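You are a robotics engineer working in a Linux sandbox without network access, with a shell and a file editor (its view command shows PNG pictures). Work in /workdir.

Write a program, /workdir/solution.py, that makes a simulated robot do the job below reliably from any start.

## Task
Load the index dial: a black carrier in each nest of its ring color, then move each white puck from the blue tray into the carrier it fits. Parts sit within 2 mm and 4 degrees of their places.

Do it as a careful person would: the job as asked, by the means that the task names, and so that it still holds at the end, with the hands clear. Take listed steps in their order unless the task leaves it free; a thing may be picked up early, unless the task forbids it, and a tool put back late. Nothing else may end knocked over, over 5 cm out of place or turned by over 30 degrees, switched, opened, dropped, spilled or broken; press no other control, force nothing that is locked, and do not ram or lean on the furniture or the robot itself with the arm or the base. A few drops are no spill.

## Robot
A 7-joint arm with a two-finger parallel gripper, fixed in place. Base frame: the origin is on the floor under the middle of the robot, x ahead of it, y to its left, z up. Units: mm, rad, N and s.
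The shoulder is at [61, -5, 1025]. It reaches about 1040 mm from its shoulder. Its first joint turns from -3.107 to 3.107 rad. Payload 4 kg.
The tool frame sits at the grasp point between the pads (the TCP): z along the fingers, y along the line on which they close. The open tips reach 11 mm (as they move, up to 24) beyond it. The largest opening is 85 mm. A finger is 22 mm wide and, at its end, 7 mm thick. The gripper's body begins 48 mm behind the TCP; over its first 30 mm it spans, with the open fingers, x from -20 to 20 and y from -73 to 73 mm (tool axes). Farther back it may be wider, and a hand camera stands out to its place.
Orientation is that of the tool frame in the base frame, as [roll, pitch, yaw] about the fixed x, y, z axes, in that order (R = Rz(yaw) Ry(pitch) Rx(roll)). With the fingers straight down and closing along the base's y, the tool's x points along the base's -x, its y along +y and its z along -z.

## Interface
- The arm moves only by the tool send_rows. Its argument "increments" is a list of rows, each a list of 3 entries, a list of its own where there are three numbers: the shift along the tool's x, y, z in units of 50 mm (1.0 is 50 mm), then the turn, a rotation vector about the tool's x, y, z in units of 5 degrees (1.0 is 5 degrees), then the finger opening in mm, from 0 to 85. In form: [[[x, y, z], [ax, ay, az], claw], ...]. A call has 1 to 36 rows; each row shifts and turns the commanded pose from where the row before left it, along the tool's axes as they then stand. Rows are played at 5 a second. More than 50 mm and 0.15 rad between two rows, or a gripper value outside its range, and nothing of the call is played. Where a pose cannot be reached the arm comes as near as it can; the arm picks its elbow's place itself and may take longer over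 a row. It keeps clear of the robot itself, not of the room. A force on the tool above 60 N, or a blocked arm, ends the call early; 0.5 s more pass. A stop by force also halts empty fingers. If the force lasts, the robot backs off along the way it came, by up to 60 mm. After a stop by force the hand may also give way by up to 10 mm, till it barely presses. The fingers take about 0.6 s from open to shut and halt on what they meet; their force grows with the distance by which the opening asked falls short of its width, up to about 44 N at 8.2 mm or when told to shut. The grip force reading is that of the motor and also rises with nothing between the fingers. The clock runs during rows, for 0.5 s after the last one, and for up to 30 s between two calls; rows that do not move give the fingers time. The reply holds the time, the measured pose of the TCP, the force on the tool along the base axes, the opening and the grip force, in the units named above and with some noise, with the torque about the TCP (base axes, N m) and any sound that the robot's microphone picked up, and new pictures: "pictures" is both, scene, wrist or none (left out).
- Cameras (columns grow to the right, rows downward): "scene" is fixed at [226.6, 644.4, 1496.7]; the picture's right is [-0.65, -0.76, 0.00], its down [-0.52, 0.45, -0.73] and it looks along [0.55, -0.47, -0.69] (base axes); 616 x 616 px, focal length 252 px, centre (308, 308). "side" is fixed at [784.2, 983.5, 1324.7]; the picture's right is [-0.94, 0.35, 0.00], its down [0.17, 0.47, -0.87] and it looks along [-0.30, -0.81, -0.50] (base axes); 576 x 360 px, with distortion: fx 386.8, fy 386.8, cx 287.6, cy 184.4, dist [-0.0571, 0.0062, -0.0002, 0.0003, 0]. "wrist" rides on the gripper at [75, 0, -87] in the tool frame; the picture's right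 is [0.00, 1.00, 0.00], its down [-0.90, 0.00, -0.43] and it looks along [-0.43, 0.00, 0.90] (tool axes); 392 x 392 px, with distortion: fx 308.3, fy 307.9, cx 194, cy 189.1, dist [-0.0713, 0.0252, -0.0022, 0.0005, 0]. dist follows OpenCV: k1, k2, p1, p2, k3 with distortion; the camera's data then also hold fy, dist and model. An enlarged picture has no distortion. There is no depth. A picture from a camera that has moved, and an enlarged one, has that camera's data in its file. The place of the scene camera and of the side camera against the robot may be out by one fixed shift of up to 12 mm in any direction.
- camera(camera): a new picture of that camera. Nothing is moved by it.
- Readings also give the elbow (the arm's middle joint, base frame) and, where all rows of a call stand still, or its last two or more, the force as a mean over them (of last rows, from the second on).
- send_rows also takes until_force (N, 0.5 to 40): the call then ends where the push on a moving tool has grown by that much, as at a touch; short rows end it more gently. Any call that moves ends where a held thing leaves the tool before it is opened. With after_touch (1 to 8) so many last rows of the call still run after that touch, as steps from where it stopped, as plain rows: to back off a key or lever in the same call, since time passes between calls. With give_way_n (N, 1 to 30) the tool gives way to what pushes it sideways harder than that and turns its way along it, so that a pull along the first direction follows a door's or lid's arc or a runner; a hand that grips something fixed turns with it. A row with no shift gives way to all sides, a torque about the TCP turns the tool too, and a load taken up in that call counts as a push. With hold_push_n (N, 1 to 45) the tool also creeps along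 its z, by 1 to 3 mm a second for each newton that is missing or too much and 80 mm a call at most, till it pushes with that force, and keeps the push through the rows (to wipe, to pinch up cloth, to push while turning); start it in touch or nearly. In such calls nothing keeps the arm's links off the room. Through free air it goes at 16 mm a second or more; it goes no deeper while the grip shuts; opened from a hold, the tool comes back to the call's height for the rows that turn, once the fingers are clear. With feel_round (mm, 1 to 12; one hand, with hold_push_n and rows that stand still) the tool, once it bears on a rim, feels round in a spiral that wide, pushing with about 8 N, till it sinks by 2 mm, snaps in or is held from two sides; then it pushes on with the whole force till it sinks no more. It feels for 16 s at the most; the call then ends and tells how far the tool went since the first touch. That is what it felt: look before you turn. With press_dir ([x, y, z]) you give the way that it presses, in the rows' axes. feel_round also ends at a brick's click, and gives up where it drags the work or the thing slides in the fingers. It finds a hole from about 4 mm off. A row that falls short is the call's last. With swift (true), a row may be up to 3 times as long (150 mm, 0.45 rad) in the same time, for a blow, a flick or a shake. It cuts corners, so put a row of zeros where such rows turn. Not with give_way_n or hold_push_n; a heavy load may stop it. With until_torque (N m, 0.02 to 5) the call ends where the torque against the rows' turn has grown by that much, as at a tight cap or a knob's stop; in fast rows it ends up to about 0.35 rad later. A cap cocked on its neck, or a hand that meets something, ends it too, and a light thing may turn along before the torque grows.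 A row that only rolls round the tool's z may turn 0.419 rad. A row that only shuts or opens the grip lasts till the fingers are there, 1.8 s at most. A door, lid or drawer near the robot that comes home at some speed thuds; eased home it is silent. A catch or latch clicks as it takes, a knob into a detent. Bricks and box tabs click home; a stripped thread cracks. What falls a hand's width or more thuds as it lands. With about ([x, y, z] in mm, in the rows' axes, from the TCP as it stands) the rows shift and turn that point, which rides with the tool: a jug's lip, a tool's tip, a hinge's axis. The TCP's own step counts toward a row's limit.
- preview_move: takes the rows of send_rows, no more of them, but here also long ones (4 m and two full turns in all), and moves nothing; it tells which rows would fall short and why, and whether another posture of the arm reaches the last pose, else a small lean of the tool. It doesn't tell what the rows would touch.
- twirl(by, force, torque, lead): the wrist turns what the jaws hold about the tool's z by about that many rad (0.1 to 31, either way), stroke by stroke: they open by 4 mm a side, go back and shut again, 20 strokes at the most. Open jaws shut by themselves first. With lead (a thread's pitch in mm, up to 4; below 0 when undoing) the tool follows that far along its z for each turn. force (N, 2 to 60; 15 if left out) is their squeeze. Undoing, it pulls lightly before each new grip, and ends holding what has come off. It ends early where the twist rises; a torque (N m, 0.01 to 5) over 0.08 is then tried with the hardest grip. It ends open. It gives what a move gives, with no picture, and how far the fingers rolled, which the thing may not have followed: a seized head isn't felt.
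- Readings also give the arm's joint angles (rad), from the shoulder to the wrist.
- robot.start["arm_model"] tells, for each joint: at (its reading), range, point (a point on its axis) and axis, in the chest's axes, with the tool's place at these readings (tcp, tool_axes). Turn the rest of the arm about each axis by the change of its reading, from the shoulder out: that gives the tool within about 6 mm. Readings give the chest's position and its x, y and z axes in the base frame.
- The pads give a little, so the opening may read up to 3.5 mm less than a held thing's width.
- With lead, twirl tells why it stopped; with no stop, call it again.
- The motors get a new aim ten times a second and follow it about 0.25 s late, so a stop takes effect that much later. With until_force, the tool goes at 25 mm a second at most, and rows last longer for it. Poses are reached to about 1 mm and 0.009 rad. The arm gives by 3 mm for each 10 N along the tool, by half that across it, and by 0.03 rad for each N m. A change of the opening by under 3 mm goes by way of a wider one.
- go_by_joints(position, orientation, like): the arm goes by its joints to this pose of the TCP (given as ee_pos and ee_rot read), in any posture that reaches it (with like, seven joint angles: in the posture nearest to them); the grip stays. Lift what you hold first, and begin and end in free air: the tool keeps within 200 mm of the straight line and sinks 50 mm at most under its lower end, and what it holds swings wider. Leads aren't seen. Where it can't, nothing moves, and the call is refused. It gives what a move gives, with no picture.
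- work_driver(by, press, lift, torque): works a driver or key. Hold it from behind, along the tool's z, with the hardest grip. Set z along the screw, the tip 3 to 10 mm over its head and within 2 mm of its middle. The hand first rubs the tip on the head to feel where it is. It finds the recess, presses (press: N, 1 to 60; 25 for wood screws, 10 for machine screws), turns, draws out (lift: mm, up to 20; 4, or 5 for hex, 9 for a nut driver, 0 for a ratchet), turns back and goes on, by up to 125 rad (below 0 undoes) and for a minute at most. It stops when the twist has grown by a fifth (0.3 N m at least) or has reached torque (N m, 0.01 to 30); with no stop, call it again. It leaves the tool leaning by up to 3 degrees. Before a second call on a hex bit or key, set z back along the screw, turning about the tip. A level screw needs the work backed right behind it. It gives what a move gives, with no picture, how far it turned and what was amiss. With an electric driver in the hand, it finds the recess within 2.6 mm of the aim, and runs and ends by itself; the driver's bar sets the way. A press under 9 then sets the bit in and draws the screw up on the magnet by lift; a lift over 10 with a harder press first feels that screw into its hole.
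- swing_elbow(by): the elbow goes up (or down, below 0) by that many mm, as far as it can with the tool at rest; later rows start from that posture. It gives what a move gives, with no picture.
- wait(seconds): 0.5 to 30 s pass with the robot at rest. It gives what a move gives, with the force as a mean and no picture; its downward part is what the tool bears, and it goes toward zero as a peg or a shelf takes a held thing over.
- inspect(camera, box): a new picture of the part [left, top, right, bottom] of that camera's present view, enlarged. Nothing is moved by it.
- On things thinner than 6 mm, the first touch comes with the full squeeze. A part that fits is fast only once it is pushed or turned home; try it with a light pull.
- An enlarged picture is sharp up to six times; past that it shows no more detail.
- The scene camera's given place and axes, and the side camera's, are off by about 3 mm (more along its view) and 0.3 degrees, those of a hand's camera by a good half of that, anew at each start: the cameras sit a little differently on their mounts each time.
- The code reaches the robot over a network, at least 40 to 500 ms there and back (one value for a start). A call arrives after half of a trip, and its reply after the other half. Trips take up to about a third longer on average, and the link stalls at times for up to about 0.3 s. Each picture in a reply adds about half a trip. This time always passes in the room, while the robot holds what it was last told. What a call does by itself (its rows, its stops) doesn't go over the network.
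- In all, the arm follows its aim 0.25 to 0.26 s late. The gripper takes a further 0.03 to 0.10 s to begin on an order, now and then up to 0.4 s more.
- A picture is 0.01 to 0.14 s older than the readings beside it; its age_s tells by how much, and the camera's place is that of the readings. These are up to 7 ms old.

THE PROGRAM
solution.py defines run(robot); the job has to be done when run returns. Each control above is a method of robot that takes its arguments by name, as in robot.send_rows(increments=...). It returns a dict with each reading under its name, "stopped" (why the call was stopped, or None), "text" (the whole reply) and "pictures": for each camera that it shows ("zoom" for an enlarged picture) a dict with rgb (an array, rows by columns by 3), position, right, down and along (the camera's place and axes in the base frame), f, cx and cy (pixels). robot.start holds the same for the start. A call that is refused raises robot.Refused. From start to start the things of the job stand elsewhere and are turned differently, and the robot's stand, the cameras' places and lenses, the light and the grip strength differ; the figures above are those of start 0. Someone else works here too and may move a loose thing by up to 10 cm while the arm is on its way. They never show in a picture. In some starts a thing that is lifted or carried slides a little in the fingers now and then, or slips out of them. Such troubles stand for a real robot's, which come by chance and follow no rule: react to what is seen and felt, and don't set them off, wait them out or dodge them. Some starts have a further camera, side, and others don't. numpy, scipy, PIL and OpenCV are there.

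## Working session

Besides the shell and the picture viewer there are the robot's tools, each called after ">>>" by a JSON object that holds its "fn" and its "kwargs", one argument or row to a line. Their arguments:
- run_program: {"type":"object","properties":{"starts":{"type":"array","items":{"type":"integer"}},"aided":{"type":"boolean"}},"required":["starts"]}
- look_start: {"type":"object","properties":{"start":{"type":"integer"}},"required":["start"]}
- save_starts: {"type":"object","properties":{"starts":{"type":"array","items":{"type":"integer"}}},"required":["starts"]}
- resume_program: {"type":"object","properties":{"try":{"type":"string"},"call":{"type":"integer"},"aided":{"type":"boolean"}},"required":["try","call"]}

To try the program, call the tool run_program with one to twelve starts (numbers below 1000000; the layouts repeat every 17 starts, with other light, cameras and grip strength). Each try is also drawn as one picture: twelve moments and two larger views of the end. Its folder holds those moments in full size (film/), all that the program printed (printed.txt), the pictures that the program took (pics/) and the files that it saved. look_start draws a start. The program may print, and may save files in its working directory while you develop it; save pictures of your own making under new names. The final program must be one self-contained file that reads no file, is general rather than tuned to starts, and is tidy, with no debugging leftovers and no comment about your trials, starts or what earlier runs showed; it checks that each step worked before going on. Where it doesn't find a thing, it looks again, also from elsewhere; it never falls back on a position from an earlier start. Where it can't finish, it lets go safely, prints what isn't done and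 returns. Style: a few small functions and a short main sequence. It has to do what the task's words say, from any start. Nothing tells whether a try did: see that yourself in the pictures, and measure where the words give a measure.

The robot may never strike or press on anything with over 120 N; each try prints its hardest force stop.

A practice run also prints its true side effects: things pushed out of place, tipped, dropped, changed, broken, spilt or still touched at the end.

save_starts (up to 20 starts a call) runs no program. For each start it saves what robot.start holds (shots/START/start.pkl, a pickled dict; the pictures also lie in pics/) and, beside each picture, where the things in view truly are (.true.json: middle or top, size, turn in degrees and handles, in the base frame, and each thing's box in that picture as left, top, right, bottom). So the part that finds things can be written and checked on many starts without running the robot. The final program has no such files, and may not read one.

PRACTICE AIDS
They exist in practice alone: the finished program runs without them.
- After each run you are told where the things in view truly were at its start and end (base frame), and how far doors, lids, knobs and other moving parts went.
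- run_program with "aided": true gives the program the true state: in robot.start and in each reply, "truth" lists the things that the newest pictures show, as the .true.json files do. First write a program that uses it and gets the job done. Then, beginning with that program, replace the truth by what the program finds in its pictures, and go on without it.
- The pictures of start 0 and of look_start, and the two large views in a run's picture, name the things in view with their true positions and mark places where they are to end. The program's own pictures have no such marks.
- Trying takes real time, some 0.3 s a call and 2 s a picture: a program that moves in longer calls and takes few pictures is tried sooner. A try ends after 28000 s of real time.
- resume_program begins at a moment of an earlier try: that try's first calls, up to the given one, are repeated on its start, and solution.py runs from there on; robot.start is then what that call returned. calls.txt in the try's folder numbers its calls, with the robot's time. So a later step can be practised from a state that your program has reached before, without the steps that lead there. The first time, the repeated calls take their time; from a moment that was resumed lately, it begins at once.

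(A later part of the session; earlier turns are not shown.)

```bash
cd /workdir && cat build.sh && wc -l src/*.py && cat src/c_job.py
```

```text
#!/bin/sh
cd /workdir
if [ "$1" = final ]; then cat src/a_see.py src/a_tumble.py src/b_move.py src/c_job.py > solution.py; else cat src/a_see.py src/a_tumble.py src/b_move.py src/c_job.py src/z_dev.py > solution.py; fi
if [ "$1" = drop ]; then cat src/y_drop.py >> solution.py; fi
if [ "$1" = collect ]; then cat src/y_collect.py >> solution.py; fi
python3 -c "import solution"
  310 src/a_see.py
   56 src/a_tumble.py
  137 src/b_move.py
  446 src/c_job.py
   27 src/y_collect.py
   35 src/y_drop.py
   76 src/z_dev.py
 1087 total


# ---------------------------------------------------------------- the job

TIP_CLEARANCE = 2.5  # between the finger tips and the rim of a seat
FREE_HEIGHT = 85.0  # above the table; the empty fingers travel this high
CARRY_CLEARANCE = 14.0  # of a carried part over the seated ones
SIDES = ((1.3, -0.1), (0.0, 0.8), (-1.3, -0.1))  # the hand's yaw and lean for three views round a thing
LEAST_LEAN, MOST_LEAN = -0.6, 0.95  # of the hand close over the table
TRIES = 7


class Unfinished(Exception):
    """The job cannot go on."""


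def grip_pose(part, yaw, lean):
    """The TCP and axes that grip an upright part as deep as its seat allows."""
    depth = part.height - SEAT_DEPTH - TIP_CLEARANCE - FINGER_HALF_WIDTH * np.sin(lean)
    axes = hand_axes(yaw, lean)
    tips = part.top - depth * UP + heading(yaw) * (3.0 + depth / 2) * np.tan(lean)
    return tips - tip_reach(2 * part.radius) * axes[:, 2], axes


def tilt_toward(part, yaw):
    """How far a part has tipped over toward the side `yaw`; a slight tilt the other way is below 0."""
    return (np.arctan2(part.axis @ heading(yaw), part.axis[2]) + 0.8) % (2 * np.pi) - 0.8


def clutter(view, part, yaw):
    """How strong the edges of other things are where the fingers would come down beside a part."""
    radii = part.radius + np.arange(3.0, 15.0)
    arcs = yaw + np.array([[np.pi / 2], [-np.pi / 2]]) + np.linspace(-0.6, 0.6, 41)
    points = part.top - 5 * UP + radii[:, None, None, None] * heading(arcs)
    shade = gaussian_filter1d(view.sample(view.rgb.mean(-1), points), 1.0, axis=-1, mode="nearest")
    steps = np.nan_to_num(np.abs(np.diff(shade)), nan=4.0)
    return np.clip(steps.max(-1) - 2.0, 0.0, 10.0).mean(0).sum()


def distinct(parts):
    """The best of each group of guesses at the same spot."""
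    kept = []
    for part in sorted(parts, key=lambda part: -part.match):
        if all(apart(part.top, other.top) > 25 for other in kept):
            kept.append(part)
    return kept


def sits(views, seat):
    """Whether pictures show a part down in its seat; one caught on the rim stands higher on that side."""
    seen = fit_part(views, seat, lean=0.1, sunk=True)
    rise = seen.top[2] + seen.radius * np.sin(seen.tilt) - seat.top[2]
    return seen.match > 0.45 and apart(seen.top, seat.top) < 2.5 and abs(rise) < 3.0


class Job:
    def __init__(self, robot):
        self.robot = robot
        self.arm = Arm(robot)
        self.mount = np.zeros(6)
        self.dial = None  # middle of the nests' floors
        self.table = None
        self.seats = {"carrier": [], "puck": []}  # each part as it is to end
        self.done = []  # the seats seen to be filled
        self.loose = []  # the other parts, where they were last seen
        self.cleared = []  # places on the bench from which a carrier was taken

    # ---- looking

    def look(self):
        return View(self.robot.camera(camera="wrist")["pictures"]["wrist"], self.mount)

    def close_up(self, point, half=48.0):
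        """An enlarged picture of what lies round a point."""
        camera = self.robot.start["pictures"]["wrist"]
        local = self.arm.axes.T @ (point - self.arm.point) - CAMERA_AT
        scale = camera["f"] / (local @ CAMERA_ALONG)
        offset = scale * np.array([local[1], local @ np.cross(CAMERA_ALONG, [0, 1, 0])])
        size = camera["rgb"].shape[0]
        half = min(half * scale, size / 2)
        middle = np.clip(offset + [camera["cx"], camera["cy"]], half, size - half)
        box = [int(v) for v in np.r_[middle - half, middle + half]]
        return View(self.robot.inspect(camera="wrist", box=box)["pictures"]["zoom"], self.mount)

    def travel(self, point, axes, opening=None):
        """Move the empty hand, first rising clear of everything on the bench."""
        if self.arm.cramped:
            self.arm.take_posture()
        if self.table is not None:
            self.arm.rise_to(self.table + FREE_HEIGHT + tip_reach(self.arm.opening))
        return self.arm.move(point, axes, opening)

    def face(self, point, distance, yaw=0.0, lean=CAMERA_DOWN):
        """Aim the camera at a point, turned by `yaw` from its bearing and as near `lean` as reach allows."""
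        for change in sorted(np.arange(-0.8, 0.81, 0.05), key=abs):
            axes = hand_axes(bearing(point) + yaw, np.clip(lean + change, -0.1, 0.9))
            tcp = point - axes @ (CAMERA_AT + distance * CAMERA_ALONG)
            if reachable(tcp, axes):
                return self.travel(tcp, axes, OPEN)
        return False

    def look_at(self, *args):
        self.face(*args)
        return self.look()

    def look_round(self, point, distance=200.0, half=48.0):
        """Close-ups of a point from three sides, beginning with the side that the camera is on."""
        on_left = self.arm.axes[:, 0] @ heading(bearing(point) + np.pi / 2) > 0
        views = []
        for yaw, lean in SIDES if on_left else SIDES[::-1]:
            self.face(point, distance, yaw, lean)
            views.append(self.close_up(point, half))
        return views

    def survey_views(self, round_number):
        """Pictures of the whole bench in reach; each round takes them from other places."""
        radius, lean, shift = [(440, 0.52, 0.0), (480, 0.68, 0.2), (380, 0.35, -0.2)][round_number]
        angles = np.linspace(-0.65, 0.65, 4) + shift
        for angle in angles if bearing(self.arm.point) < 0 else angles[::-1]:
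            point = np.r_[(SHOULDER + radius * heading(angle))[:2], SURVEY_HEIGHT]
            self.arm.rise_to(SURVEY_HEIGHT - 130)
            self.arm.move(point, hand_axes(angle, lean), OPEN)
            yield self.look()

    def find_dial(self):
        """Find the nests, and correct the hand camera's mount by viewing them from several sides."""
        for round_number in range(3):
            for view in self.survey_views(round_number):
                nests = find_nests(view)
                if nests is None:
                    continue
                middle = np.mean([point for _, point in nests], axis=0)
                pictures = [self.look_at(middle, 250, yaw, lean).picture
                            for yaw, lean in ((0.0, 0.8), (1.1, 0.2), (0.0, 0.0), (-1.1, 0.2))]
                nests, mount, match = fit_dial(pictures + [view.picture], nests)
                if match > 0.6:
                    return self.note_dial(nests, mount)
        raise Unfinished("the dial was not found")

    def note_dial(self, nests, mount):
        self.mount = mount
        self.dial = np.mean([floor for _, floor in nests], axis=0)
        self.table = self.dial[2] - NEST_ABOVE_TABLE
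        for colour, floor in sorted(nests, key=lambda nest: nest[1][1]):
            rim = floor + CARRIER_HEIGHT * UP
            self.seats["carrier"].append(Part("carrier", colour, rim, UP))
            self.seats["puck"].insert(0, Part("puck", colour, rim + (PUCK_HEIGHT - SEAT_DEPTH) * UP, UP))

    def spot(self, view, kind):
        """The parts of a kind that a picture shows upright on the bench or in the tray."""
        if kind == "carrier":
            guesses = carrier_guesses(view, self.table + CARRIER_HEIGHT)
        else:
            guesses = puck_guesses(view, self.table + TRAY_FLOOR + PUCK_HEIGHT)
        return [part for part in distinct(guesses)
                if apart(view.crossing(part.top, self.dial[2] + 20), self.dial) > DIAL_RADIUS - 10]

    def remember(self, parts):
        for part in parts:
            known = [old for old in self.loose if old.kind == part.kind and apart(old.top, part.top) < 25]
            if all(old.match <= part.match + 0.05 for old in known):
                self.loose = [old for old in self.loose if old not in known] + [part]

    def forget(self, kind, point, within):
        self.loose = [part for part in self.loose if part.kind != kind or apart(part.top, point) > within]

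    def confirm(self, hint):
        """The part where it was last seen, with a picture of it from above; or None."""
        view = self.look_at(hint.top, 210)
        parts = self.spot(view, hint.kind)
        self.forget(hint.kind, hint.top, 60)
        self.remember(parts)
        for part in parts:
            if apart(part.top, hint.top) < 25 and part.colour == hint.colour:
                self.forget(part.kind, part.top, 25)
                part = fit_part([view], part)
                if part.match > 0.6:
                    return part, view
        return None

    def find(self, seat):
        """A loose part for a seat, with a picture of it from above; or None."""
        def promise(hint):
            return min(hint.match, 0.75) - apart(hint.top, seat.top) / 5000

        for round_number in range(4):
            for _ in range(8):
                hints = [part for part in self.loose if (part.kind, part.colour) == (seat.kind, seat.colour)]
                found = hints and self.confirm(max(hints, key=promise))
                if found:
                    return found
            if round_number < 3:
                for view in self.survey_views(round_number):
                    self.remember(self.spot(view, seat.kind))
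        return None

    # ---- handling

    def room(self, part, point, axes):
        """The least gap between the hand, opened for a part, and the dial or the other parts."""
        things = [(other.top, other.radius) for other in self.loose + self.done]
        things.append((self.dial + SEAT_DEPTH * UP, DIAL_RADIUS))
        hand = point + hand_points(2 * part.radius + 10) @ axes.T
        return min(np.maximum(np.hypot(*(hand - top).T[:2]) - radius, 3 * (hand[:, 2] - top[2])).min()
                   for top, radius in things)

    def seat_yaw(self, seat):
        """The yaw at which the fingers close along the dial's radius, clear of the neighbouring nests."""
        across = np.arctan2(*(seat.top - self.dial)[1::-1]) + np.pi / 2
        return bearing(seat.top) + (across - bearing(seat.top) + np.pi / 2) % np.pi - np.pi / 2

    def choose_grip(self, part, view, seat, blocked):
        """The yaw and lean that reach both part and seat and leave the fingers most room."""
        grips = []
        for turn in np.radians(np.arange(-90, 91, 7.5)):
            yaw = bearing(part.top) + turn
            for lean in np.radians(np.arange(0, 41, 2)):
                point, axes = grip_pose(part, yaw, lean)
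                seat_point, seat_axes = grip_pose(seat, self.seat_yaw(seat), lean)
                if reachable(point + FREE_HEIGHT * UP, axes) and reachable(seat_point + 35 * UP, seat_axes):
                    cost = 2 * max(0.0, 6 - self.room(part, point, axes)) + clutter(view, part, yaw)
                    cost += sum(20 * max(0.0, np.cos(2 * (yaw - old))) ** 2 for old in blocked)
                    grips.append((cost + 0.5 * abs(turn) + 8 * lean, yaw, lean))
                    break
        return min(grips)[1:] if grips else None

    def hover(self, part, point, axes):
        """Bring the hand, opened for a part, high over a pose."""
        high = max(self.table + FREE_HEIGHT, part.top[2] + 25) + tip_reach(2 * part.radius)
        self.travel(np.r_[point[:2], high], axes, 2 * part.radius + 10)

    def holds(self, part):
        return abs(self.arm.width - 2 * part.radius) < 3

    def take_hold(self, part):
        """Close the fingers on a part; they open again unless the width is the part's."""
        self.arm.grip(2 * part.radius)
        if self.holds(part):
            return True
        self.arm.release()
        return False

    def see_again(self, part):
        """The part as a close-up shows it, or None if it is no longer there."""
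        seen = fit_part([self.close_up(part.top)], part)
        return seen if seen.match > 0.5 and apart(seen.top, part.top) < 4 else None

    def pick(self, part, view, seat, blocked):
        """Grip a part; gives its top and axis in the tool frame, or None."""
        arm = self.arm
        grip = self.choose_grip(part, view, seat, blocked)
        if grip is None:
            return None
        self.hover(part, *grip_pose(part, *grip))
        self.remember([part])
        seen = self.see_again(part)
        if seen is None:
            return None
        point, axes = grip_pose(seen, *grip)
        if not (arm.descend(point, axes) and arm.align(point)):
            blocked.append(grip[0])
            return None
        if self.see_again(seen) is None or not self.take_hold(part):
            return None
        self.forget(part.kind, part.top, 25)
        if part.kind == "carrier":
            self.cleared.append(part.top)
        held = arm.in_hand(seen)
        self.draw_out(part)
        return held

    def draw_out(self, part):
        """Slide a gripped part out from under the edge of the dial."""
        overhang = DIAL_RADIUS + part.radius + 4 - apart(part.centre, self.dial)
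        if overhang > 0 and part.centre[2] < self.dial[2]:
            outward = unit((part.centre - self.dial) * [1, 1, 0])
            self.arm.move(self.arm.aim + overhang * outward + 1.5 * UP, pace=5.0, touch=7.0)

    def measure_held(self, held):
        """The held part as the camera sees it now; it may have slid down between the pads."""
        arm = self.arm
        guess = replace(held, top=arm.point + arm.axes @ held.top, axis=arm.axes @ held.axis)
        view, lean = self.close_up(guess.top), 0.1 if held.kind == "carrier" else 0.02
        fits = [fit_part([view], replace(guess, top=guess.top - slide * UP), lean=lean) for slide in (0.0, 4.0, 8.0)]
        seen = max(fits, key=lambda fit: fit.match)
        return arm.in_hand(seen) if seen.match > 0.5 else held

    def level_axes(self, held, seat):
        """The hand's axes that hold the part upright over its seat."""
        return hand_axes(self.seat_yaw(seat), np.arctan2(held.axis[0], -held.axis[2]))

    def carry(self, held, seat):
        """Bring the held part over its seat; tells whether it got there in the fingers."""
        axes = self.level_axes(held, seat)
        over = seat.top + (seat.height + CARRY_CLEARANCE) * UP - axes @ held.top
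        return self.arm.rise_to(over[2], pace=15.0) and self.arm.move(over, axes, pace=25.0) and self.holds(held)

    def lower(self, held, seat):
        """Lower the held part until it touches; tells whether that was on the seat's floor."""
        arm, axes = self.arm, self.level_axes(held, seat)
        above = seat.top + (SEAT_DEPTH + 3) * UP
        if not (arm.descend(above - axes @ held.top, axes) and arm.align(above - arm.axes @ held.top)):
            return False
        arm.move(arm.aim - (SEAT_DEPTH + 7) * UP, pace=2.0, touch=8.0)
        return self.holds(held) and (arm.point + arm.axes @ held.top - seat.top)[2] < SEAT_DEPTH / 2

    def place(self, held, seat):
        """Carry the held part to its seat, lower it in and let go; False if it did not get there."""
        for _ in range(4):
            if not self.carry(held, seat):
                self.arm.put_down()
                return False
            held = self.measure_held(held)
            if self.lower(held, seat):
                break
        self.arm.release()
        return True

    # ---- getting a stray part back

    def under_hand(self, part):
        return replace(part, top=np.r_[self.arm.point[:2], self.dial[2]], axis=UP)

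    def size_up(self, part):
        """A part somewhere near its last place, however it lies; or None."""
        others = [other.centre for other in self.done + self.loose if other.kind == part.kind]
        others.append(self.dial + (HUB_HEIGHT - part.height / 2) * UP)
        for distance, spread in ((300.0, 150.0), (220.0, 15.0)):
            views = self.look_round(part.centre, distance, spread + 45)
            part = fit_tumbled(views, part, spread, self.table, others)
        if part.match < 0.35:
            return None
        return fit_part(views, part, lean=0.1, sunk=True) if part.tilt < 0.9 else part

    def stray_grip(self, part):
        """The TCP, yaw and lean that close across a stray part's rim and leave room to turn it up; or None."""
        grips = []
        for turn, extra in product(np.radians(np.arange(-150, 151, 5)), (0.0, 0.2, 0.4)):
            yaw = bearing(part.top) + turn
            lean = np.clip(2.5 - tilt_toward(part, yaw), LEAST_LEAN, 0.0) + extra
            axes = hand_axes(yaw, lean)
            tips = part.centre - (2 + 6 * np.sin(part.tilt)) * UP + 7 * np.tan(lean) * heading(yaw)
            tips[2] = max(tips[2], self.table + TIP_CLEARANCE + FINGER_HALF_WIDTH * abs(np.sin(lean)))
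            point = tips - tip_reach(2 * part.radius) * axes[:, 2]
            if tilt_toward(part, yaw) < 3.4 and reachable(point + FREE_HEIGHT * UP, axes):
                cost = 40 * abs(part.axis @ axes[:, 1]) + max(0.0, 6 - self.room(part, point, axes))
                grips.append((cost + 0.5 * abs(turn) + 15 * extra, point, yaw, lean))
        return min(grips, key=lambda grip: grip[0])[1:] if grips else None

    def free_pose(self, part, lean):
        """The TCP and axes that set a part down, at this lean, on the roomiest cleared place; or None."""
        poses = []
        for place, turn in product(self.cleared, np.linspace(-1.5, 1.5, 7)):
            axes = hand_axes(bearing(place) + turn, lean)
            point = place - tip_reach(2 * part.radius) * axes[:, 2]
            if reachable(point, axes) and reachable(point + FREE_HEIGHT * UP, axes):
                poses.append((min(self.room(part, point, axes), 50.0) - 3 * abs(turn), point, axes))
        return max(poses, key=lambda pose: pose[0])[1:] if poses else None

    def set_aside(self, part):
        """Move a stray part to a free place, turning it toward upright as far as the hand can lean."""
        arm, grip = self.arm, self.stray_grip(part)
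        if grip is None:
            return
        point, yaw, lean = grip
        goal = self.free_pose(part, np.clip(lean + tilt_toward(part, yaw) - 0.25, 0.0, MOST_LEAN))
        if goal is None:
            return
        self.face(part.centre, 210)
        self.hover(part, point, hand_axes(yaw, lean))
        if not arm.descend(point, hand_axes(yaw, lean)):
            arm.move(arm.aim + TIP_CLEARANCE * UP)
        if not self.take_hold(part):
            return
        self.draw_out(part)
        high = self.table + FREE_HEIGHT + part.radius + 20
        if arm.rise_to(high, pace=15.0) and arm.move(arm.aim, hand_axes(bearing(arm.aim))) and self.holds(part):
            arm.move(np.r_[goal[0][:2], high], goal[1], pace=25.0)
        arm.put_down()

    def recover(self, part):
        """Find a part that went astray near a place and get it upright on the bench; tells whether it is."""
        for _ in range(TRIES):
            part = self.size_up(part)
            if part is None:
                break
            if part.tilt < 0.15 and part.top[2] - part.height < self.table + TRAY_FLOOR + 3:
                self.remember([part])
                return True
            self.set_aside(part)
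            part = self.under_hand(part)
        return False

    # ---- the steps

    def open_seats(self, kind):
        return [seat for seat in self.seats[kind] if seat not in self.done]

    def fill(self, seat):
        """Bring a part into a seat and see that it sits."""
        blocked = []
        for _ in range(TRIES):
            found = self.find(seat)
            if found is None and not self.recover(seat):
                return
            held = found and self.pick(*found, seat, blocked)
            if held is None:
                continue
            if not self.place(held, seat):
                self.recover(self.under_hand(held))
            elif not sits(self.look_round(seat.top), seat):
                self.recover(seat)
            else:
                self.done.append(seat)
                return

    def check_dial(self, kind):
        """Look over the filled seats once more, and reopen those whose part does not sit."""
        views = self.look_round(self.dial + 20 * UP, 240, DIAL_RADIUS + 5)
        for seat in [seat for seat in self.done if seat.kind == kind]:
            if not sits(views, seat) and not sits(self.look_round(seat.top), seat):
                self.done.remove(seat)
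                self.recover(seat)

    def load(self, kind):
        for _ in range(3):
            for seat in self.open_seats(kind):
                self.fill(seat)
            self.check_dial(kind)
            if not self.open_seats(kind):
                return
        raise Unfinished(f"not every {kind} could be found and seated")


def run(robot):
    job = Job(robot)
    try:
        job.arm.take_posture()
        job.find_dial()
        job.load("carrier")
        job.load("puck")
    except (Unfinished, robot.Refused) as reason:
        missing = [f"{seat.colour} {kind}" for kind in job.seats for seat in job.open_seats(kind)]
        print(f"Not done: {reason}. Not seated: {', '.join(missing) or 'all parts'}.")
    job.arm.put_down()
    job.arm.rise_to(SURVEY_HEIGHT - 80)
```

```bash
cd /workdir && cat src/b_move.py && cat src/z_dev.py
```

```text
# ---------------------------------------------------------------- moving

SHOULDER = np.array([60.0, 0.0, 1025.0])
ARM_FOLDED, ARM_SPAN = 280.0, 712.0  # the least and the most that is asked from shoulder to wrist
HAND_LENGTH = 310.0  # wrist to TCP
CAMERA_AT, CAMERA_ALONG = np.array([75.0, 0.0, -87.0]), unit(np.array([-0.43, 0.0, 0.90]))
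CAMERA_DOWN = 0.445  # the lean at which the camera looks straight down
FINGER_HALF_WIDTH = 11.0
OPEN = 85.0
SURVEY_HEIGHT = 1080.0


def hand_axes(yaw, lean=0.0):
    """Fingers down and the camera on the side `yaw`, the finger tips leaning that way by `lean`."""
    return Rotation.from_euler("ZXY", [yaw, np.pi, lean]).as_matrix()


def bearing(point):
    return np.arctan2(point[1] - SHOULDER[1], point[0] - SHOULDER[0])


def reachable(point, axes):
    wrist = point - HAND_LENGTH * axes[:, 2]
    return apart(wrist, SHOULDER) > ARM_FOLDED and np.linalg.norm(wrist - SHOULDER) < ARM_SPAN


def tip_reach(opening):
    """How far the finger tips stand beyond the TCP."""
    return np.interp(opening, [0, 36, 48, 58, 70, 85], [24.0, 23.0, 21.4, 19.6, 16.3, 11.0])


def hand_points(opening):
    """Points on the outside of the fingers, the gripper's body and the camera, in the tool frame."""
    tip, pad = tip_reach(opening), opening / 2
    slices = [(tip, 11, pad), (tip, 11, pad + 7), (tip - 20, 11, pad + 9), (tip - 38, 14, pad + 22),
              (-48, 20, 73), (-48, 20, 35), (-48, 20, 0), (-80, 45, 0)]
    points = [[across * x, side * y, z] for z, x, y in slices for across in (-1, 0, 1) for side in (-1, 1)]
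    return np.array(points + [CAMERA_AT + [15, y, 10] for y in (-25, 25)])


class Arm:
    """Straight moves in the base frame. Rows are relative, so the commanded pose is kept track of here."""

    def __init__(self, robot):
        self.robot = robot
        self.reading = robot.start
        self.aim, self.aim_axes = self.point, self.axes
        self.opening = OPEN

    @property
    def point(self):
        return np.array(self.reading["ee_pos"])

    @property
    def axes(self):
        return Rotation.from_euler("xyz", self.reading["ee_rot"]).as_matrix()

    @property
    def width(self):
        return self.reading["gripper_width"]

    @property
    def resting(self):
        """Whether something bears the hand up."""
        return self.reading["wrist_force"][2] > 2.5

    @property
    def cramped(self):
        """Whether the elbow has swung far aside or a rolling joint is near its end."""
        joints = np.abs(self.reading["joint angles"])
        return joints[2] > 1.0 or joints[4] > 1.8 or joints[6] > 2.7

    def take_posture(self):
        """Bring the elbow up and the last joint to the middle of its range, high over the bench."""
        self.rise_to(SURVEY_HEIGHT - 30)
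        point = np.array([450.0, 0.0, SURVEY_HEIGHT])
        self.reading = self.robot.go_by_joints(position=list(point), orientation=[np.pi, 0.0, 0.0],
                                               like=[0.0, 0.2, 0.0, 1.5, 0.0, 1.4, 0.0])
        self.follow(point, hand_axes(0.0))

    def follow(self, point, axes):
        """Update the commanded pose after a move to (point, axes); tells whether the tool got there."""
        shift = self.point - point
        turn = Rotation.from_matrix(self.axes @ axes.T).as_rotvec()
        turned = np.linalg.norm(turn) < 0.02
        arrived = turned and np.linalg.norm(shift) < 6 and not self.reading["stopped"]
        self.aim = point + shift * (0.25 if arrived else 1.0)
        self.aim_axes = Rotation.from_rotvec(turn * (0.25 if turned else 1.0)).as_matrix() @ axes
        return arrived

    def move(self, point, axes=None, opening=None, pace=35.0, touch=None, rest=1):
        """Go straight to a pose by `pace` mm a row, or until a push of `touch` N; tells whether it got there."""
        axes = self.aim_axes if axes is None else axes
        self.opening = self.opening if opening is None else float(opening)
        shift, turn = point - self.aim, Rotation.from_matrix(self.aim_axes.T @ axes).as_rotvec()
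        count = int(np.clip(np.ceil(max(np.linalg.norm(shift) / pace, np.linalg.norm(turn) / 0.13)), 1, 33))
        rows = []
        for i in range(count):
            now = self.aim_axes @ Rotation.from_rotvec(turn * i / count).as_matrix()
            rows.append([list(now.T @ shift / count / 50), list(np.degrees(turn) / count / 5), self.opening])
        rows += [[[0, 0, 0], [0, 0, 0], self.opening]] * (0 if touch else rest)
        self.reading = self.robot.send_rows(increments=rows, **({"until_force": touch} if touch else {}))
        return self.follow(point, axes)

    def rise_to(self, z, pace=35.0):
        return self.aim[2] > z - 1 or self.move(np.r_[self.aim[:2], z], pace=pace, rest=0)

    def descend(self, point, axes):
        """Go down gently; tells whether the hand got there without resting on anything."""
        return self.move(point, axes, pace=5.0, touch=6.0) and not self.resting

    def align(self, point):
        """Take out the last millimetre of error; tells whether the hand is still free."""
        for _ in range(3):
            error = point - self.point
            if self.resting or (np.hypot(*error[:2]) < 0.5 and abs(error[2]) < 0.7):
                break
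            self.move(self.aim + 0.8 * error)
        return not self.resting

    def grip(self, width):
        self.move(self.aim, opening=width - 12, rest=3)

    def release(self):
        self.move(self.aim, opening=min(OPEN, max(self.width + 8, self.opening + 20)), rest=3)

    def put_down(self):
        """Lower whatever is in the fingers until it touches, and let go."""
        if self.width > self.opening + 4:
            self.move(self.aim - 150 * UP, pace=5.0, touch=6.0)
            self.release()

    def in_hand(self, part):
        """A gripped part in the tool frame; the fingers centre it."""
        return replace(part, top=self.axes.T @ (part.top - self.point) * [1, 0, 1], axis=self.axes.T @ part.axis)


# ---- development logging
import pickle as _pk, traceback as _tb
np.set_printoptions(precision=1, suppress=True, linewidth=200)
_LOG = []
_TXT = []
_print = print
def print(*a):
    s = ' '.join(str(x) for x in a); _TXT.append(s)
    if s.startswith(('Not done', 'All')): _print(s)
class _Spy:
    def __init__(s, robot): s.r = robot; s.start = robot.start; s.Refused = robot.Refused; s.truth = robot.start.get('truth'); s.n = 0
    def __getattr__(s, name):
        def call(**kw):
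            r = getattr(s.r, name)(**kw); s.n += 1
            if r.get('truth'): s.truth = r['truth']
            st = r.get('stopped')
            if (st and 'as much as was asked' not in st) or 'out of reach' in r['text'] or 'sound' in r['text'] or 'thud' in r['text']:
                print('  !!', s.n, name, r.get('clock'), r.get('ee_pos'), r.get('gripper_width'), [l[:150] for l in r['text'].split('\n') if any(w in l for w in ('stop', 'reach', 'sound', 'thud', 'left'))])
            _LOG.append(('call', s.n, name, {k: v for k, v in kw.items() if k != 'increments'}, r))
            return r
        return call
def _p(p):
    return None if p is None else '%s %s %s t%.1f m%.2f' % (p.kind[0], p.colour[0], p.top, np.degrees(np.arccos(min(1, abs(p.axis[2])))), p.match)
def _true(p):
    th = [t for t in (_SPY.truth or []) if 'test ' + p.kind in t['name']]
    if not th: return ''
    t = min(th, key=lambda t: apart(t['centre'], p.top))
    return ' true-d %s t%s' % (p.top - p.axis * p.height / 2 - t['centre'], t['tilt'])
_fit = fit_part
def fit_part(views, guess, **kw):
    import sys
    r = _fit(views, guess, **kw); who = sys._getframe(1).f_code.co_name; who = sys._getframe(2).f_code.co_name if who.startswith('<') else who
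    _LOG.append(('fit', _SPY.n, who, [v.picture for v in views], guess.__dict__, r.__dict__, _SPY.truth, kw))
    print('   ', _SPY.n, who, _p(r), 'd', r.top - guess.top, _true(r))
    return r
_fd = fit_dial
def fit_dial(p, n):
    r = _fd(p, n); print('dial', np.round(np.mean([q for _, q in r[0]], 0), 2).tolist(), r[1][:3], r[1][3:] * 1000, round(r[2], 2)); _LOG.append(('dial', r)); return r
def _wrap(name, show):
    f = getattr(Job, name)
    def g(self, *a, **k):
        r = f(self, *a, **k); s = show(self, a, r)
        if s: print(' ', _SPY.n, round(self.arm.reading['clock']), name, s)
        return r
    setattr(Job, name, g)
_wrap('choose_grip', lambda j, a, r: r and 'yaw %.0f lean %.0f j %s' % (np.degrees(r[0] - bearing(a[0].top)), np.degrees(r[1]), j.arm.reading['joint angles']))
_wrap('pick', lambda j, a, r: '%s w %.1f' % (_p(r), j.arm.width))
_wrap('place', lambda j, a, r: '%s' % r)
_wrap('lower', lambda j, a, r: '%s gap %s' % (r, j.arm.point + j.arm.axes @ a[0].top - a[1].top))
_wrap('size_up', lambda j, a, r: 'SIZE %s %s' % (_p(r), r and ('tilt %.0f' % np.degrees(r.tilt) + _true(r))))
_wrap('stray_grip', lambda j, a, r: 'GRIP %s' % (r and 'yaw %.0f lean %.0f room %.0f' % (np.degrees(r[1] - bearing(a[0].top)), np.degrees(r[2]), j.room(a[0], r[0], hand_axes(*r[1:])))))
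_wrap('take_hold', lambda j, a, r: not r and 'None w %.1f' % j.arm.width)
_wrap('recover', lambda j, a, r: 'RECOVER %s' % r)
_sits = sits
def sits(views, seat):
    r = _sits(views, seat)
    if not r: print(' ', _SPY.n, 'sits None')
    return r
_ft = fit_tumbled
def fit_tumbled(views, part, spread, table, others):
    r = _ft(views, part, spread, table, others)
    _LOG.append(('tumble', _SPY.n, [v.picture for v in views], part.__dict__, spread, table, others, r.__dict__, _SPY.truth))
    print('   ', _SPY.n, 'tumble', spread, _p(r), 'tilt %.0f' % np.degrees(r.tilt), _true(r)); return r
_wrap('measure_held', lambda j, a, r: 'slide %s %s' % (r.top - a[0].top, _p(r)))
_tp = Arm.take_posture
def _tp2(self):
    print('posture', _SPY.n, self.reading['joint angles']); _tp(self)
Arm.take_posture = _tp2
_run = run
def run(robot):
    global _SPY
    _SPY = _Spy(robot)
    try: _run(_SPY)
    finally: _pk.dump(_LOG, open('log.pkl', 'wb')); open('dev.txt', 'w').write('\n'.join(_TXT) + '\n')
```

```bash
cd /workdir && cat src/a_see.py src/a_tumble.py
```

```text
"""Load the index dial: carriers into the nests of their colour, then pucks into the carriers.

Lengths are in mm and angles in rad, in the base frame. Everything is found with the hand camera.
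"""
from dataclasses import dataclass, replace
from itertools import product

import cv2
import numpy as np
from scipy.ndimage import gaussian_filter1d, map_coordinates, maximum_filter
from scipy.optimize import least_squares
from scipy.spatial.transform import Rotation

UP = np.array([0.0, 0.0, 1.0])

# The parts. A carrier's ring colour tells the size of its pocket.
CARRIER_RADIUS, CARRIER_HEIGHT, CARRIER_RING = 29.0, 18.0, (25.7, 29.0)
PUCK_RADIUS = {"green": 18.0, "yellow": 21.0, "red": 24.0}
PUCK_HEIGHT = 19.0
CHAMFER = 1.0
SEAT_DEPTH = 5.0  # of a nest, and of a carrier's pocket
TRAY_FLOOR = 4.0

# The dial.
DIAL_RADIUS, NEST_PITCH, NEST_RING = 101.0, 66.0, (18.1, 25.5)
NEST_ABOVE_TABLE = 32.0
HUB_HEIGHT = 7.0  # above the nests' floors

# Each paint's hue in degrees, and the weights of red, green and blue that bring it out.
HUE = {"red": 3.0, "yellow": 52.0, "green": 138.0}
PAINT = {"red": (1.0, -0.5, -0.5), "green": (-0.5, 1.0, -0.5), "yellow": (0.5, 0.5, -1.0)}


@dataclass(eq=False)
class Part:
    """A carrier or a puck, placed by the middle of its top face and by its axis."""
    kind: str
    colour: str
    top: np.ndarray
    axis: np.ndarray
    match: float = 0.0  # share of its outline that the pictures bear out

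    @property
    def radius(self):
        return CARRIER_RADIUS if self.kind == "carrier" else PUCK_RADIUS[self.colour]

    @property
    def height(self):
        return CARRIER_HEIGHT if self.kind == "carrier" else PUCK_HEIGHT

    @property
    def centre(self):
        return self.top - self.height / 2 * self.axis

    @property
    def tilt(self):
        return np.arccos(np.clip(self.axis[2], -1.0, 1.0))


def unit(v):
    return v / np.linalg.norm(v, axis=-1, keepdims=True)


def apart(a, b):
    """Distance between two points as seen from above."""
    return float(np.hypot(a[0] - b[0], a[1] - b[1]))


def heading(angle):
    return np.stack([np.cos(angle), np.sin(angle), np.zeros_like(angle)], -1)


def ramp(value, low, high):
    return np.clip((value - low) / (high - low), 0.0, 1.0)


# ---------------------------------------------------------------- seeing

class View:
    """One picture; `mount` is the shift and turn that correct its camera's stated place."""

    def __init__(self, picture, mount):
        axes = np.array([picture["right"], picture["down"], picture["along"]])
        self.picture = picture
        self.origin = picture["position"] + mount[:3] @ axes
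        self.axes = Rotation.from_rotvec(mount[3:]).as_matrix() @ axes
        self.focal = np.array([picture["f"], picture.get("fy", picture["f"])])
        self.centre = np.array([picture["cx"], picture["cy"]])
        self.lens = np.array(picture.get("dist", np.zeros(5)))
        self.rgb = picture["rgb"].astype(np.float32)

    def pixels(self, points):
        local = (points - self.origin) @ self.axes.T
        depth = np.maximum(local[..., 2], 1.0)
        x, y = local[..., 0] / depth, local[..., 1] / depth
        k1, k2, p1, p2, k3 = self.lens
        r2 = x * x + y * y
        gain = 1 + r2 * (k1 + r2 * (k2 + r2 * k3))
        bent = np.stack([x * gain + 2 * p1 * x * y + p2 * (r2 + 2 * x * x),
                         y * gain + 2 * p2 * x * y + p1 * (r2 + 2 * y * y)], -1)
        return bent * self.focal + self.centre

    def sample(self, image, points):
        """The image's values where these points show; NaN outside the picture."""
        uv = self.pixels(points)
        return map_coordinates(image, [uv[..., 1], uv[..., 0]], order=1, cval=np.nan)

    def grain(self, point):
        """Size of a pixel at a point."""
        return np.linalg.norm(point - self.origin) / self.focal[0]

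    def crossing(self, point, z):
        """Where the line of sight to a point passes the height z."""
        return self.origin + (point - self.origin) * (z - self.origin[2]) / (point[2] - self.origin[2])

    def plane(self, z):
        """A square grid of points over what the picture shows at height z, and its step."""
        middle = self.crossing(self.origin + self.axes[2], z)
        step = max(0.8, 1.1 * self.grain(middle))
        line = np.arange(-200, 201) * step
        x, y = np.meshgrid(line, line)
        return middle + np.stack([x, y, np.zeros_like(x)], -1), step

    def hue(self):
        red, green, blue = np.moveaxis(self.rgb, -1, 0)
        return np.degrees(np.arctan2(np.sqrt(3) * (green - blue), 2 * red - green - blue))

    def paint(self, colour):
        return self.rgb @ np.float32(PAINT[colour])

    def painted(self):
        """How surely each pixel is red, yellow or green."""
        warm = self.rgb[..., :2].max(-1)
        return ramp((warm - self.rgb.min(-1)) / (warm + 20), 0.16, 0.32) * (warm > self.rgb[..., 2])

    def black(self):
        return ramp(-self.rgb.max(-1), -125, -85) * (1 - self.painted())

    def dark(self):
        """Unpainted and darker than most of the picture, as black plastic is even where it shines."""
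        bright = self.rgb.max(-1)
        return ramp(-bright / (np.percentile(bright, 70) + 1), -0.8, -0.55) * (1 - self.painted())

    def whiteness(self):
        return self.rgb.min(-1)


def spokes(axis, count=72):
    """Directions all round an axis."""
    first = unit(np.cross([0.0, 1.0, 0.0], axis))
    angle = np.linspace(0, 2 * np.pi, count, endpoint=False)[:, None]
    return np.cos(angle) * first + np.sin(angle) * np.cross(axis, first)


def band_mean(image, step, inner, outer):
    """Mean of a top-down image over a ring round each of its points."""
    line = np.arange(-int(outer / step) - 1, int(outer / step) + 2) * step
    r = np.hypot(*np.meshgrid(line, line))
    band = ramp(r, inner - step / 2, inner + step / 2) * ramp(-r, -outer - step / 2, -outer + step / 2)
    return cv2.filter2D(np.nan_to_num(image).astype(np.float32), -1, band / band.sum())


def peaks(score, grid, step, least):
    """The local bests of a top-down score, as (score, point)."""
    best = (score == maximum_filter(score, int(30 / step) | 1)) & (score > least)
    return list(zip(score[best], grid[best]))


def ring_colour(view, centre, radius):
    hue = np.nanmedian(view.sample(view.hue(), centre + radius * spokes(UP)))
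    return min(HUE, key=lambda colour: abs(hue - HUE[colour]))


def rim_edges(view, image, centre, directions, radius, reach, white=False):
    """Points within `reach` of a circle where the image rises most going outward; a white rim mostly falls."""
    step = 0.1
    blur = max(0.25, 0.7 * view.grain(centre))
    radii = radius + np.arange(-reach - blur, reach + blur, step)
    points = centre + directions[:, None] * radii[None, :, None]
    slope = gaussian_filter1d(view.sample(image, points), blur / step, axis=1, order=1, mode="nearest")
    slope = np.nan_to_num(np.maximum(-slope, 0.3 * slope) if white else slope) * blur / step
    best = slope.argmax(1)
    clear = (best > blur / step) & (best < len(radii) - 1 - blur / step) & (slope.max(1) > 2.0)
    return points[np.arange(len(points)), best][clear]


def rim_misses(origin, rays, centre, axis, radius):
    """By how much lines of sight miss a circle, in the circle's plane."""
    hits = origin + rays * (((centre - origin) @ axis) / (rays @ axis))[:, None]
    return np.linalg.norm(hits - centre, axis=1) - radius


def outline(view, part, reach, sunk):
    """The edges seen of a part, as (camera, lines of sight, depth under its top, radius, number sought)."""
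    around = spokes(part.axis)
    if part.kind == "carrier":
        image, rims = view.paint(part.colour), [(around, 0.0, CARRIER_RING[0])]
    else:
        facing = around @ (view.origin - part.top) > part.radius
        image, rims = view.whiteness(), [(around[~facing], CHAMFER, part.radius)]
        if facing.any():
            rims.append((around[facing], CHAMFER if sunk else PUCK_HEIGHT - CHAMFER, part.radius))
    found = []
    for directions, depth, radius in rims:
        centre = part.top - depth * part.axis
        edges = rim_edges(view, image, centre, directions, radius, reach, white=part.kind == "puck")
        found.append((view.origin, edges - view.origin, depth, radius, len(directions)))
    return found


def fit_part(views, guess, rise=3.0, lean=0.05, sunk=False, reaches=(4.0, 2.0, 1.2)):
    """Fit a part to its edges; `rise` and `lean` tell how far its height and axis may differ from the guess."""
    def posed(x):
        return replace(guess, top=guess.top + x[:3], axis=unit(guess.axis + [x[3], x[4], 0.0]))

    def misses(x):
        part = posed(x)
        return np.concatenate([rim_misses(origin, rays, part.top - depth * part.axis, part.axis, radius)
                               for origin, rays, depth, radius, _ in edges])

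    def cost(x):
        miss = misses(x) / 0.4
        return np.r_[miss / (1 + miss ** 2) ** 0.25, x / [30.0, 30.0, rise, lean, lean]]

    x = np.zeros(5)
    for reach in reaches:
        edges = [rim for view in views for rim in outline(view, posed(x), reach, sunk)]
        x = least_squares(cost, x, x_scale=[1, 1, 1, 0.03, 0.03]).x
    slack = max(0.4, 0.5 * views[0].grain(guess.top))
    return replace(posed(x), match=np.sum(np.abs(misses(x)) < slack) / sum(rim[-1] for rim in edges))


def carrier_guesses(view, z):
    """Painted rings round a black middle at height z."""
    grid, step = view.plane(z)
    ring = band_mean(view.sample(view.painted(), grid), step, *CARRIER_RING)
    middle = band_mean(view.sample(view.black(), grid), step, -step, CARRIER_RING[0] - 2)
    return [Part("carrier", ring_colour(view, point, np.mean(CARRIER_RING)), point, UP, score)
            for score, point in peaks(ring * middle, grid, step, 0.45)]


def puck_guesses(view, z):
    """White discs of a puck's size at height z."""
    grid, step = view.plane(z)
    white = view.sample(view.whiteness(), grid)
    dx, dy = (np.nan_to_num(cv2.Sobel(white, -1, *order)) / 8 for order in ((1, 0), (0, 1)))
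    size = np.hypot(dx, dy) + 4.0
    guesses = []
    for colour, radius in PUCK_RADIUS.items():
        line = np.arange(-int(radius / step) - 2, int(radius / step) + 3) * step
        x, y = np.meshgrid(line, line)
        r = np.hypot(x, y) + 1e-6
        band = np.clip(1.2 - np.abs(r - radius + 0.3) / step, 0, 1)
        inward = -band / band.sum() / r
        edge = cv2.filter2D(dx / size, -1, inward * x) + cv2.filter2D(dy / size, -1, inward * y)
        bright = band_mean(ramp(white, 90, 140), step, -step, radius - 2)
        guesses += [Part("puck", colour, point, UP, score)
                    for score, point in peaks(edge * bright, grid, step, 0.45)]
    return guesses


def find_nests(view):
    """The six painted nest floors as (colour, middle), at whatever height they lie; or None."""
    best, nests = 0.0, None
    for z in view.origin[2] - np.geomspace(200, 520, 28):
        grid, step = view.plane(z)
        paint = view.sample(view.painted(), grid)
        bare = view.sample(1 - view.painted() - view.black() / 2, grid)
        score = band_mean(paint, step, *NEST_RING) * band_mean(bare, step, -step, NEST_RING[0] - 1)
        rings = sorted(peaks(score, grid, step, 0.4), key=lambda ring: -ring[0])[:6]
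        if len(rings) == 6:
            scores, points = map(np.array, zip(*rings))
            spread = np.linalg.norm(points - points.mean(0), axis=1)
            if np.abs(spread - NEST_PITCH).max() < 4 and scores.sum() > best:
                best = scores.sum()
                points = view.origin + (points - view.origin) * NEST_PITCH / spread.mean()
                nests = [(ring_colour(view, p, np.mean(NEST_RING)), p) for p in points]
    return nests


def fit_dial(pictures, nests):
    """Fit the nests and the camera's mount together; gives the nests, the mount and the share of edges that agree."""
    middle = np.mean([point for _, point in nests], axis=0)
    angles = np.array([np.arctan2(*(point - middle)[1::-1]) for _, point in nests])
    turn = np.angle(np.exp(6j * angles).mean()) / 6
    angles = np.round((angles - turn) / (np.pi / 3)) * np.pi / 3

    def floors(x):
        return x[6:9] + NEST_PITCH * heading(angles + x[9])

    def misses(x):
        views, centres = [View(picture, x[:6]) for picture in pictures], floors(x)
        return np.concatenate([rim_misses(views[i].origin, sights @ views[i].axes, centres[n], UP, x[10])
                               for i, n, sights in edges])

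    def cost(x):
        miss = misses(x) / 0.3
        return np.r_[miss / (1 + miss ** 2) ** 0.25, x[:3] / 3.0, x[3:6] / 0.005]

    x = np.r_[np.zeros(6), middle, turn, NEST_RING[0]]
    for reach in (8.0, 5.0, 2.5, 1.5):
        edges = []
        for i, picture in enumerate(pictures):
            view = View(picture, x[:6])
            for n, ((colour, _), centre) in enumerate(zip(nests, floors(x))):
                points = rim_edges(view, view.paint(colour), centre, spokes(UP), NEST_RING[0], reach)
                edges.append((i, n, (points - view.origin) @ view.axes.T))
        x = least_squares(cost, x, x_scale="jac").x
    match = np.sum(np.abs(misses(x)) < 0.5) / (len(edges) * len(spokes(UP)))
    return [(colour, point) for (colour, _), point in zip(nests, floors(x))], x[:6], match


def pose_match(view, part, centres, axes, slack):
    """How well a picture bears out each of many poses of a part, to within `slack`."""
    def mean(image, points):
        return np.nan_to_num(view.sample(image, points), nan=0.6).mean(1)

    def step(image, points):
        inside, outside = (view.sample(image, points + sign * slack * outward) for sign in (-1, 1))
        return np.nan_to_num(inside - outside)

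    turns = np.pi * np.arange(0.5, 24)[:, None] / 12
    centres, axes, sight = centres[:, None], axes[:, None], unit(centres - view.origin)[:, None]
    facing = -np.sum(axes * sight, -1, keepdims=True)
    front = axes * np.sign(facing)
    side = unit(np.cross(front, sight))
    spoke = np.cos(turns) * side + np.sin(turns) * np.cross(side, front)
    outward = unit(spoke * np.abs(facing) + front * np.sum(spoke * sight, -1, keepdims=True))
    half = (part.height / 2 - CHAMFER) * front
    face = centres + half + part.radius * spoke
    silhouette = np.where(turns < np.pi, face, face - 2 * half)
    if part.kind == "carrier":
        paint = view.painted() * (np.abs(view.hue() - HUE[part.colour]) < 24)
        body = np.maximum(view.dark(), paint)
        paint = maximum_filter(paint, int(2 * (slack - 1) / view.grain(part.top)) | 1)
        ring = face - 1.6 * spoke + CHAMFER * front
        top, bottom = mean(paint, ring), 0.9 * mean(view.dark(), ring - slack * spoke)
        edges = ramp(step(body, silhouette), 0.0, 0.7).mean(1) * np.where(facing.ravel() > 0, top, bottom)
    else:
        body = ramp(view.whiteness(), 60, 110)
        steps = np.abs([step(view.whiteness(), rim) for rim in (silhouette, face)])
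        edges = ramp(steps, 4, 25).mean((0, 2)) ** 2
    return edges * mean(body, 0.6 * silhouette[:, ::2] + 0.4 * centres) ** 2


def fit_tumbled(views, part, spread, table, others):
    """Search ever more finely for a part in any pose, within `spread` of its last place and not at `others`."""
    def resting(axes):
        return table + part.radius * np.hypot(*axes.T[:2]) + part.height / 2 * np.abs(axes[:, 2])

    rng = np.random.default_rng(0)
    axes = unit(rng.normal(size=(int(300 * spread), 3)) * [1, 1, 2])
    centres = part.centre + rng.uniform(-spread, spread, axes.shape)
    centres[:, 2] = resting(axes) + 60 * rng.random(len(axes)) ** 3
    for slack in (7.0, 5.0, 4.0, 3.0, 2.2, 1.6, 1.2, 1.0):
        centres[:, 2] = np.maximum(centres[:, 2], resting(axes) - 1.5)
        score = np.sqrt([pose_match(view, part, centres, axes, slack) for view in views]).mean(0) ** 2
        for other in others:
            score *= np.linalg.norm(centres - other, axis=1) > 16
        best = np.argsort(-score)[:int(40 * slack)]
        centre, axis, match = centres[best[0]], axes[best[0]], score[best[0]]
        centres = (centres[best] + rng.normal(0, 0.5 * slack, (40, len(best), 3))).reshape(-1, 3)
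        axes = unit(axes[best] + rng.normal(0, 0.04 * slack, (40, len(best), 3))).reshape(-1, 3)
    if part.kind == "puck":
        axis = axis * np.sign(axis[2])
    return replace(part, top=centre + axis * part.height / 2, axis=axis, match=match)
```

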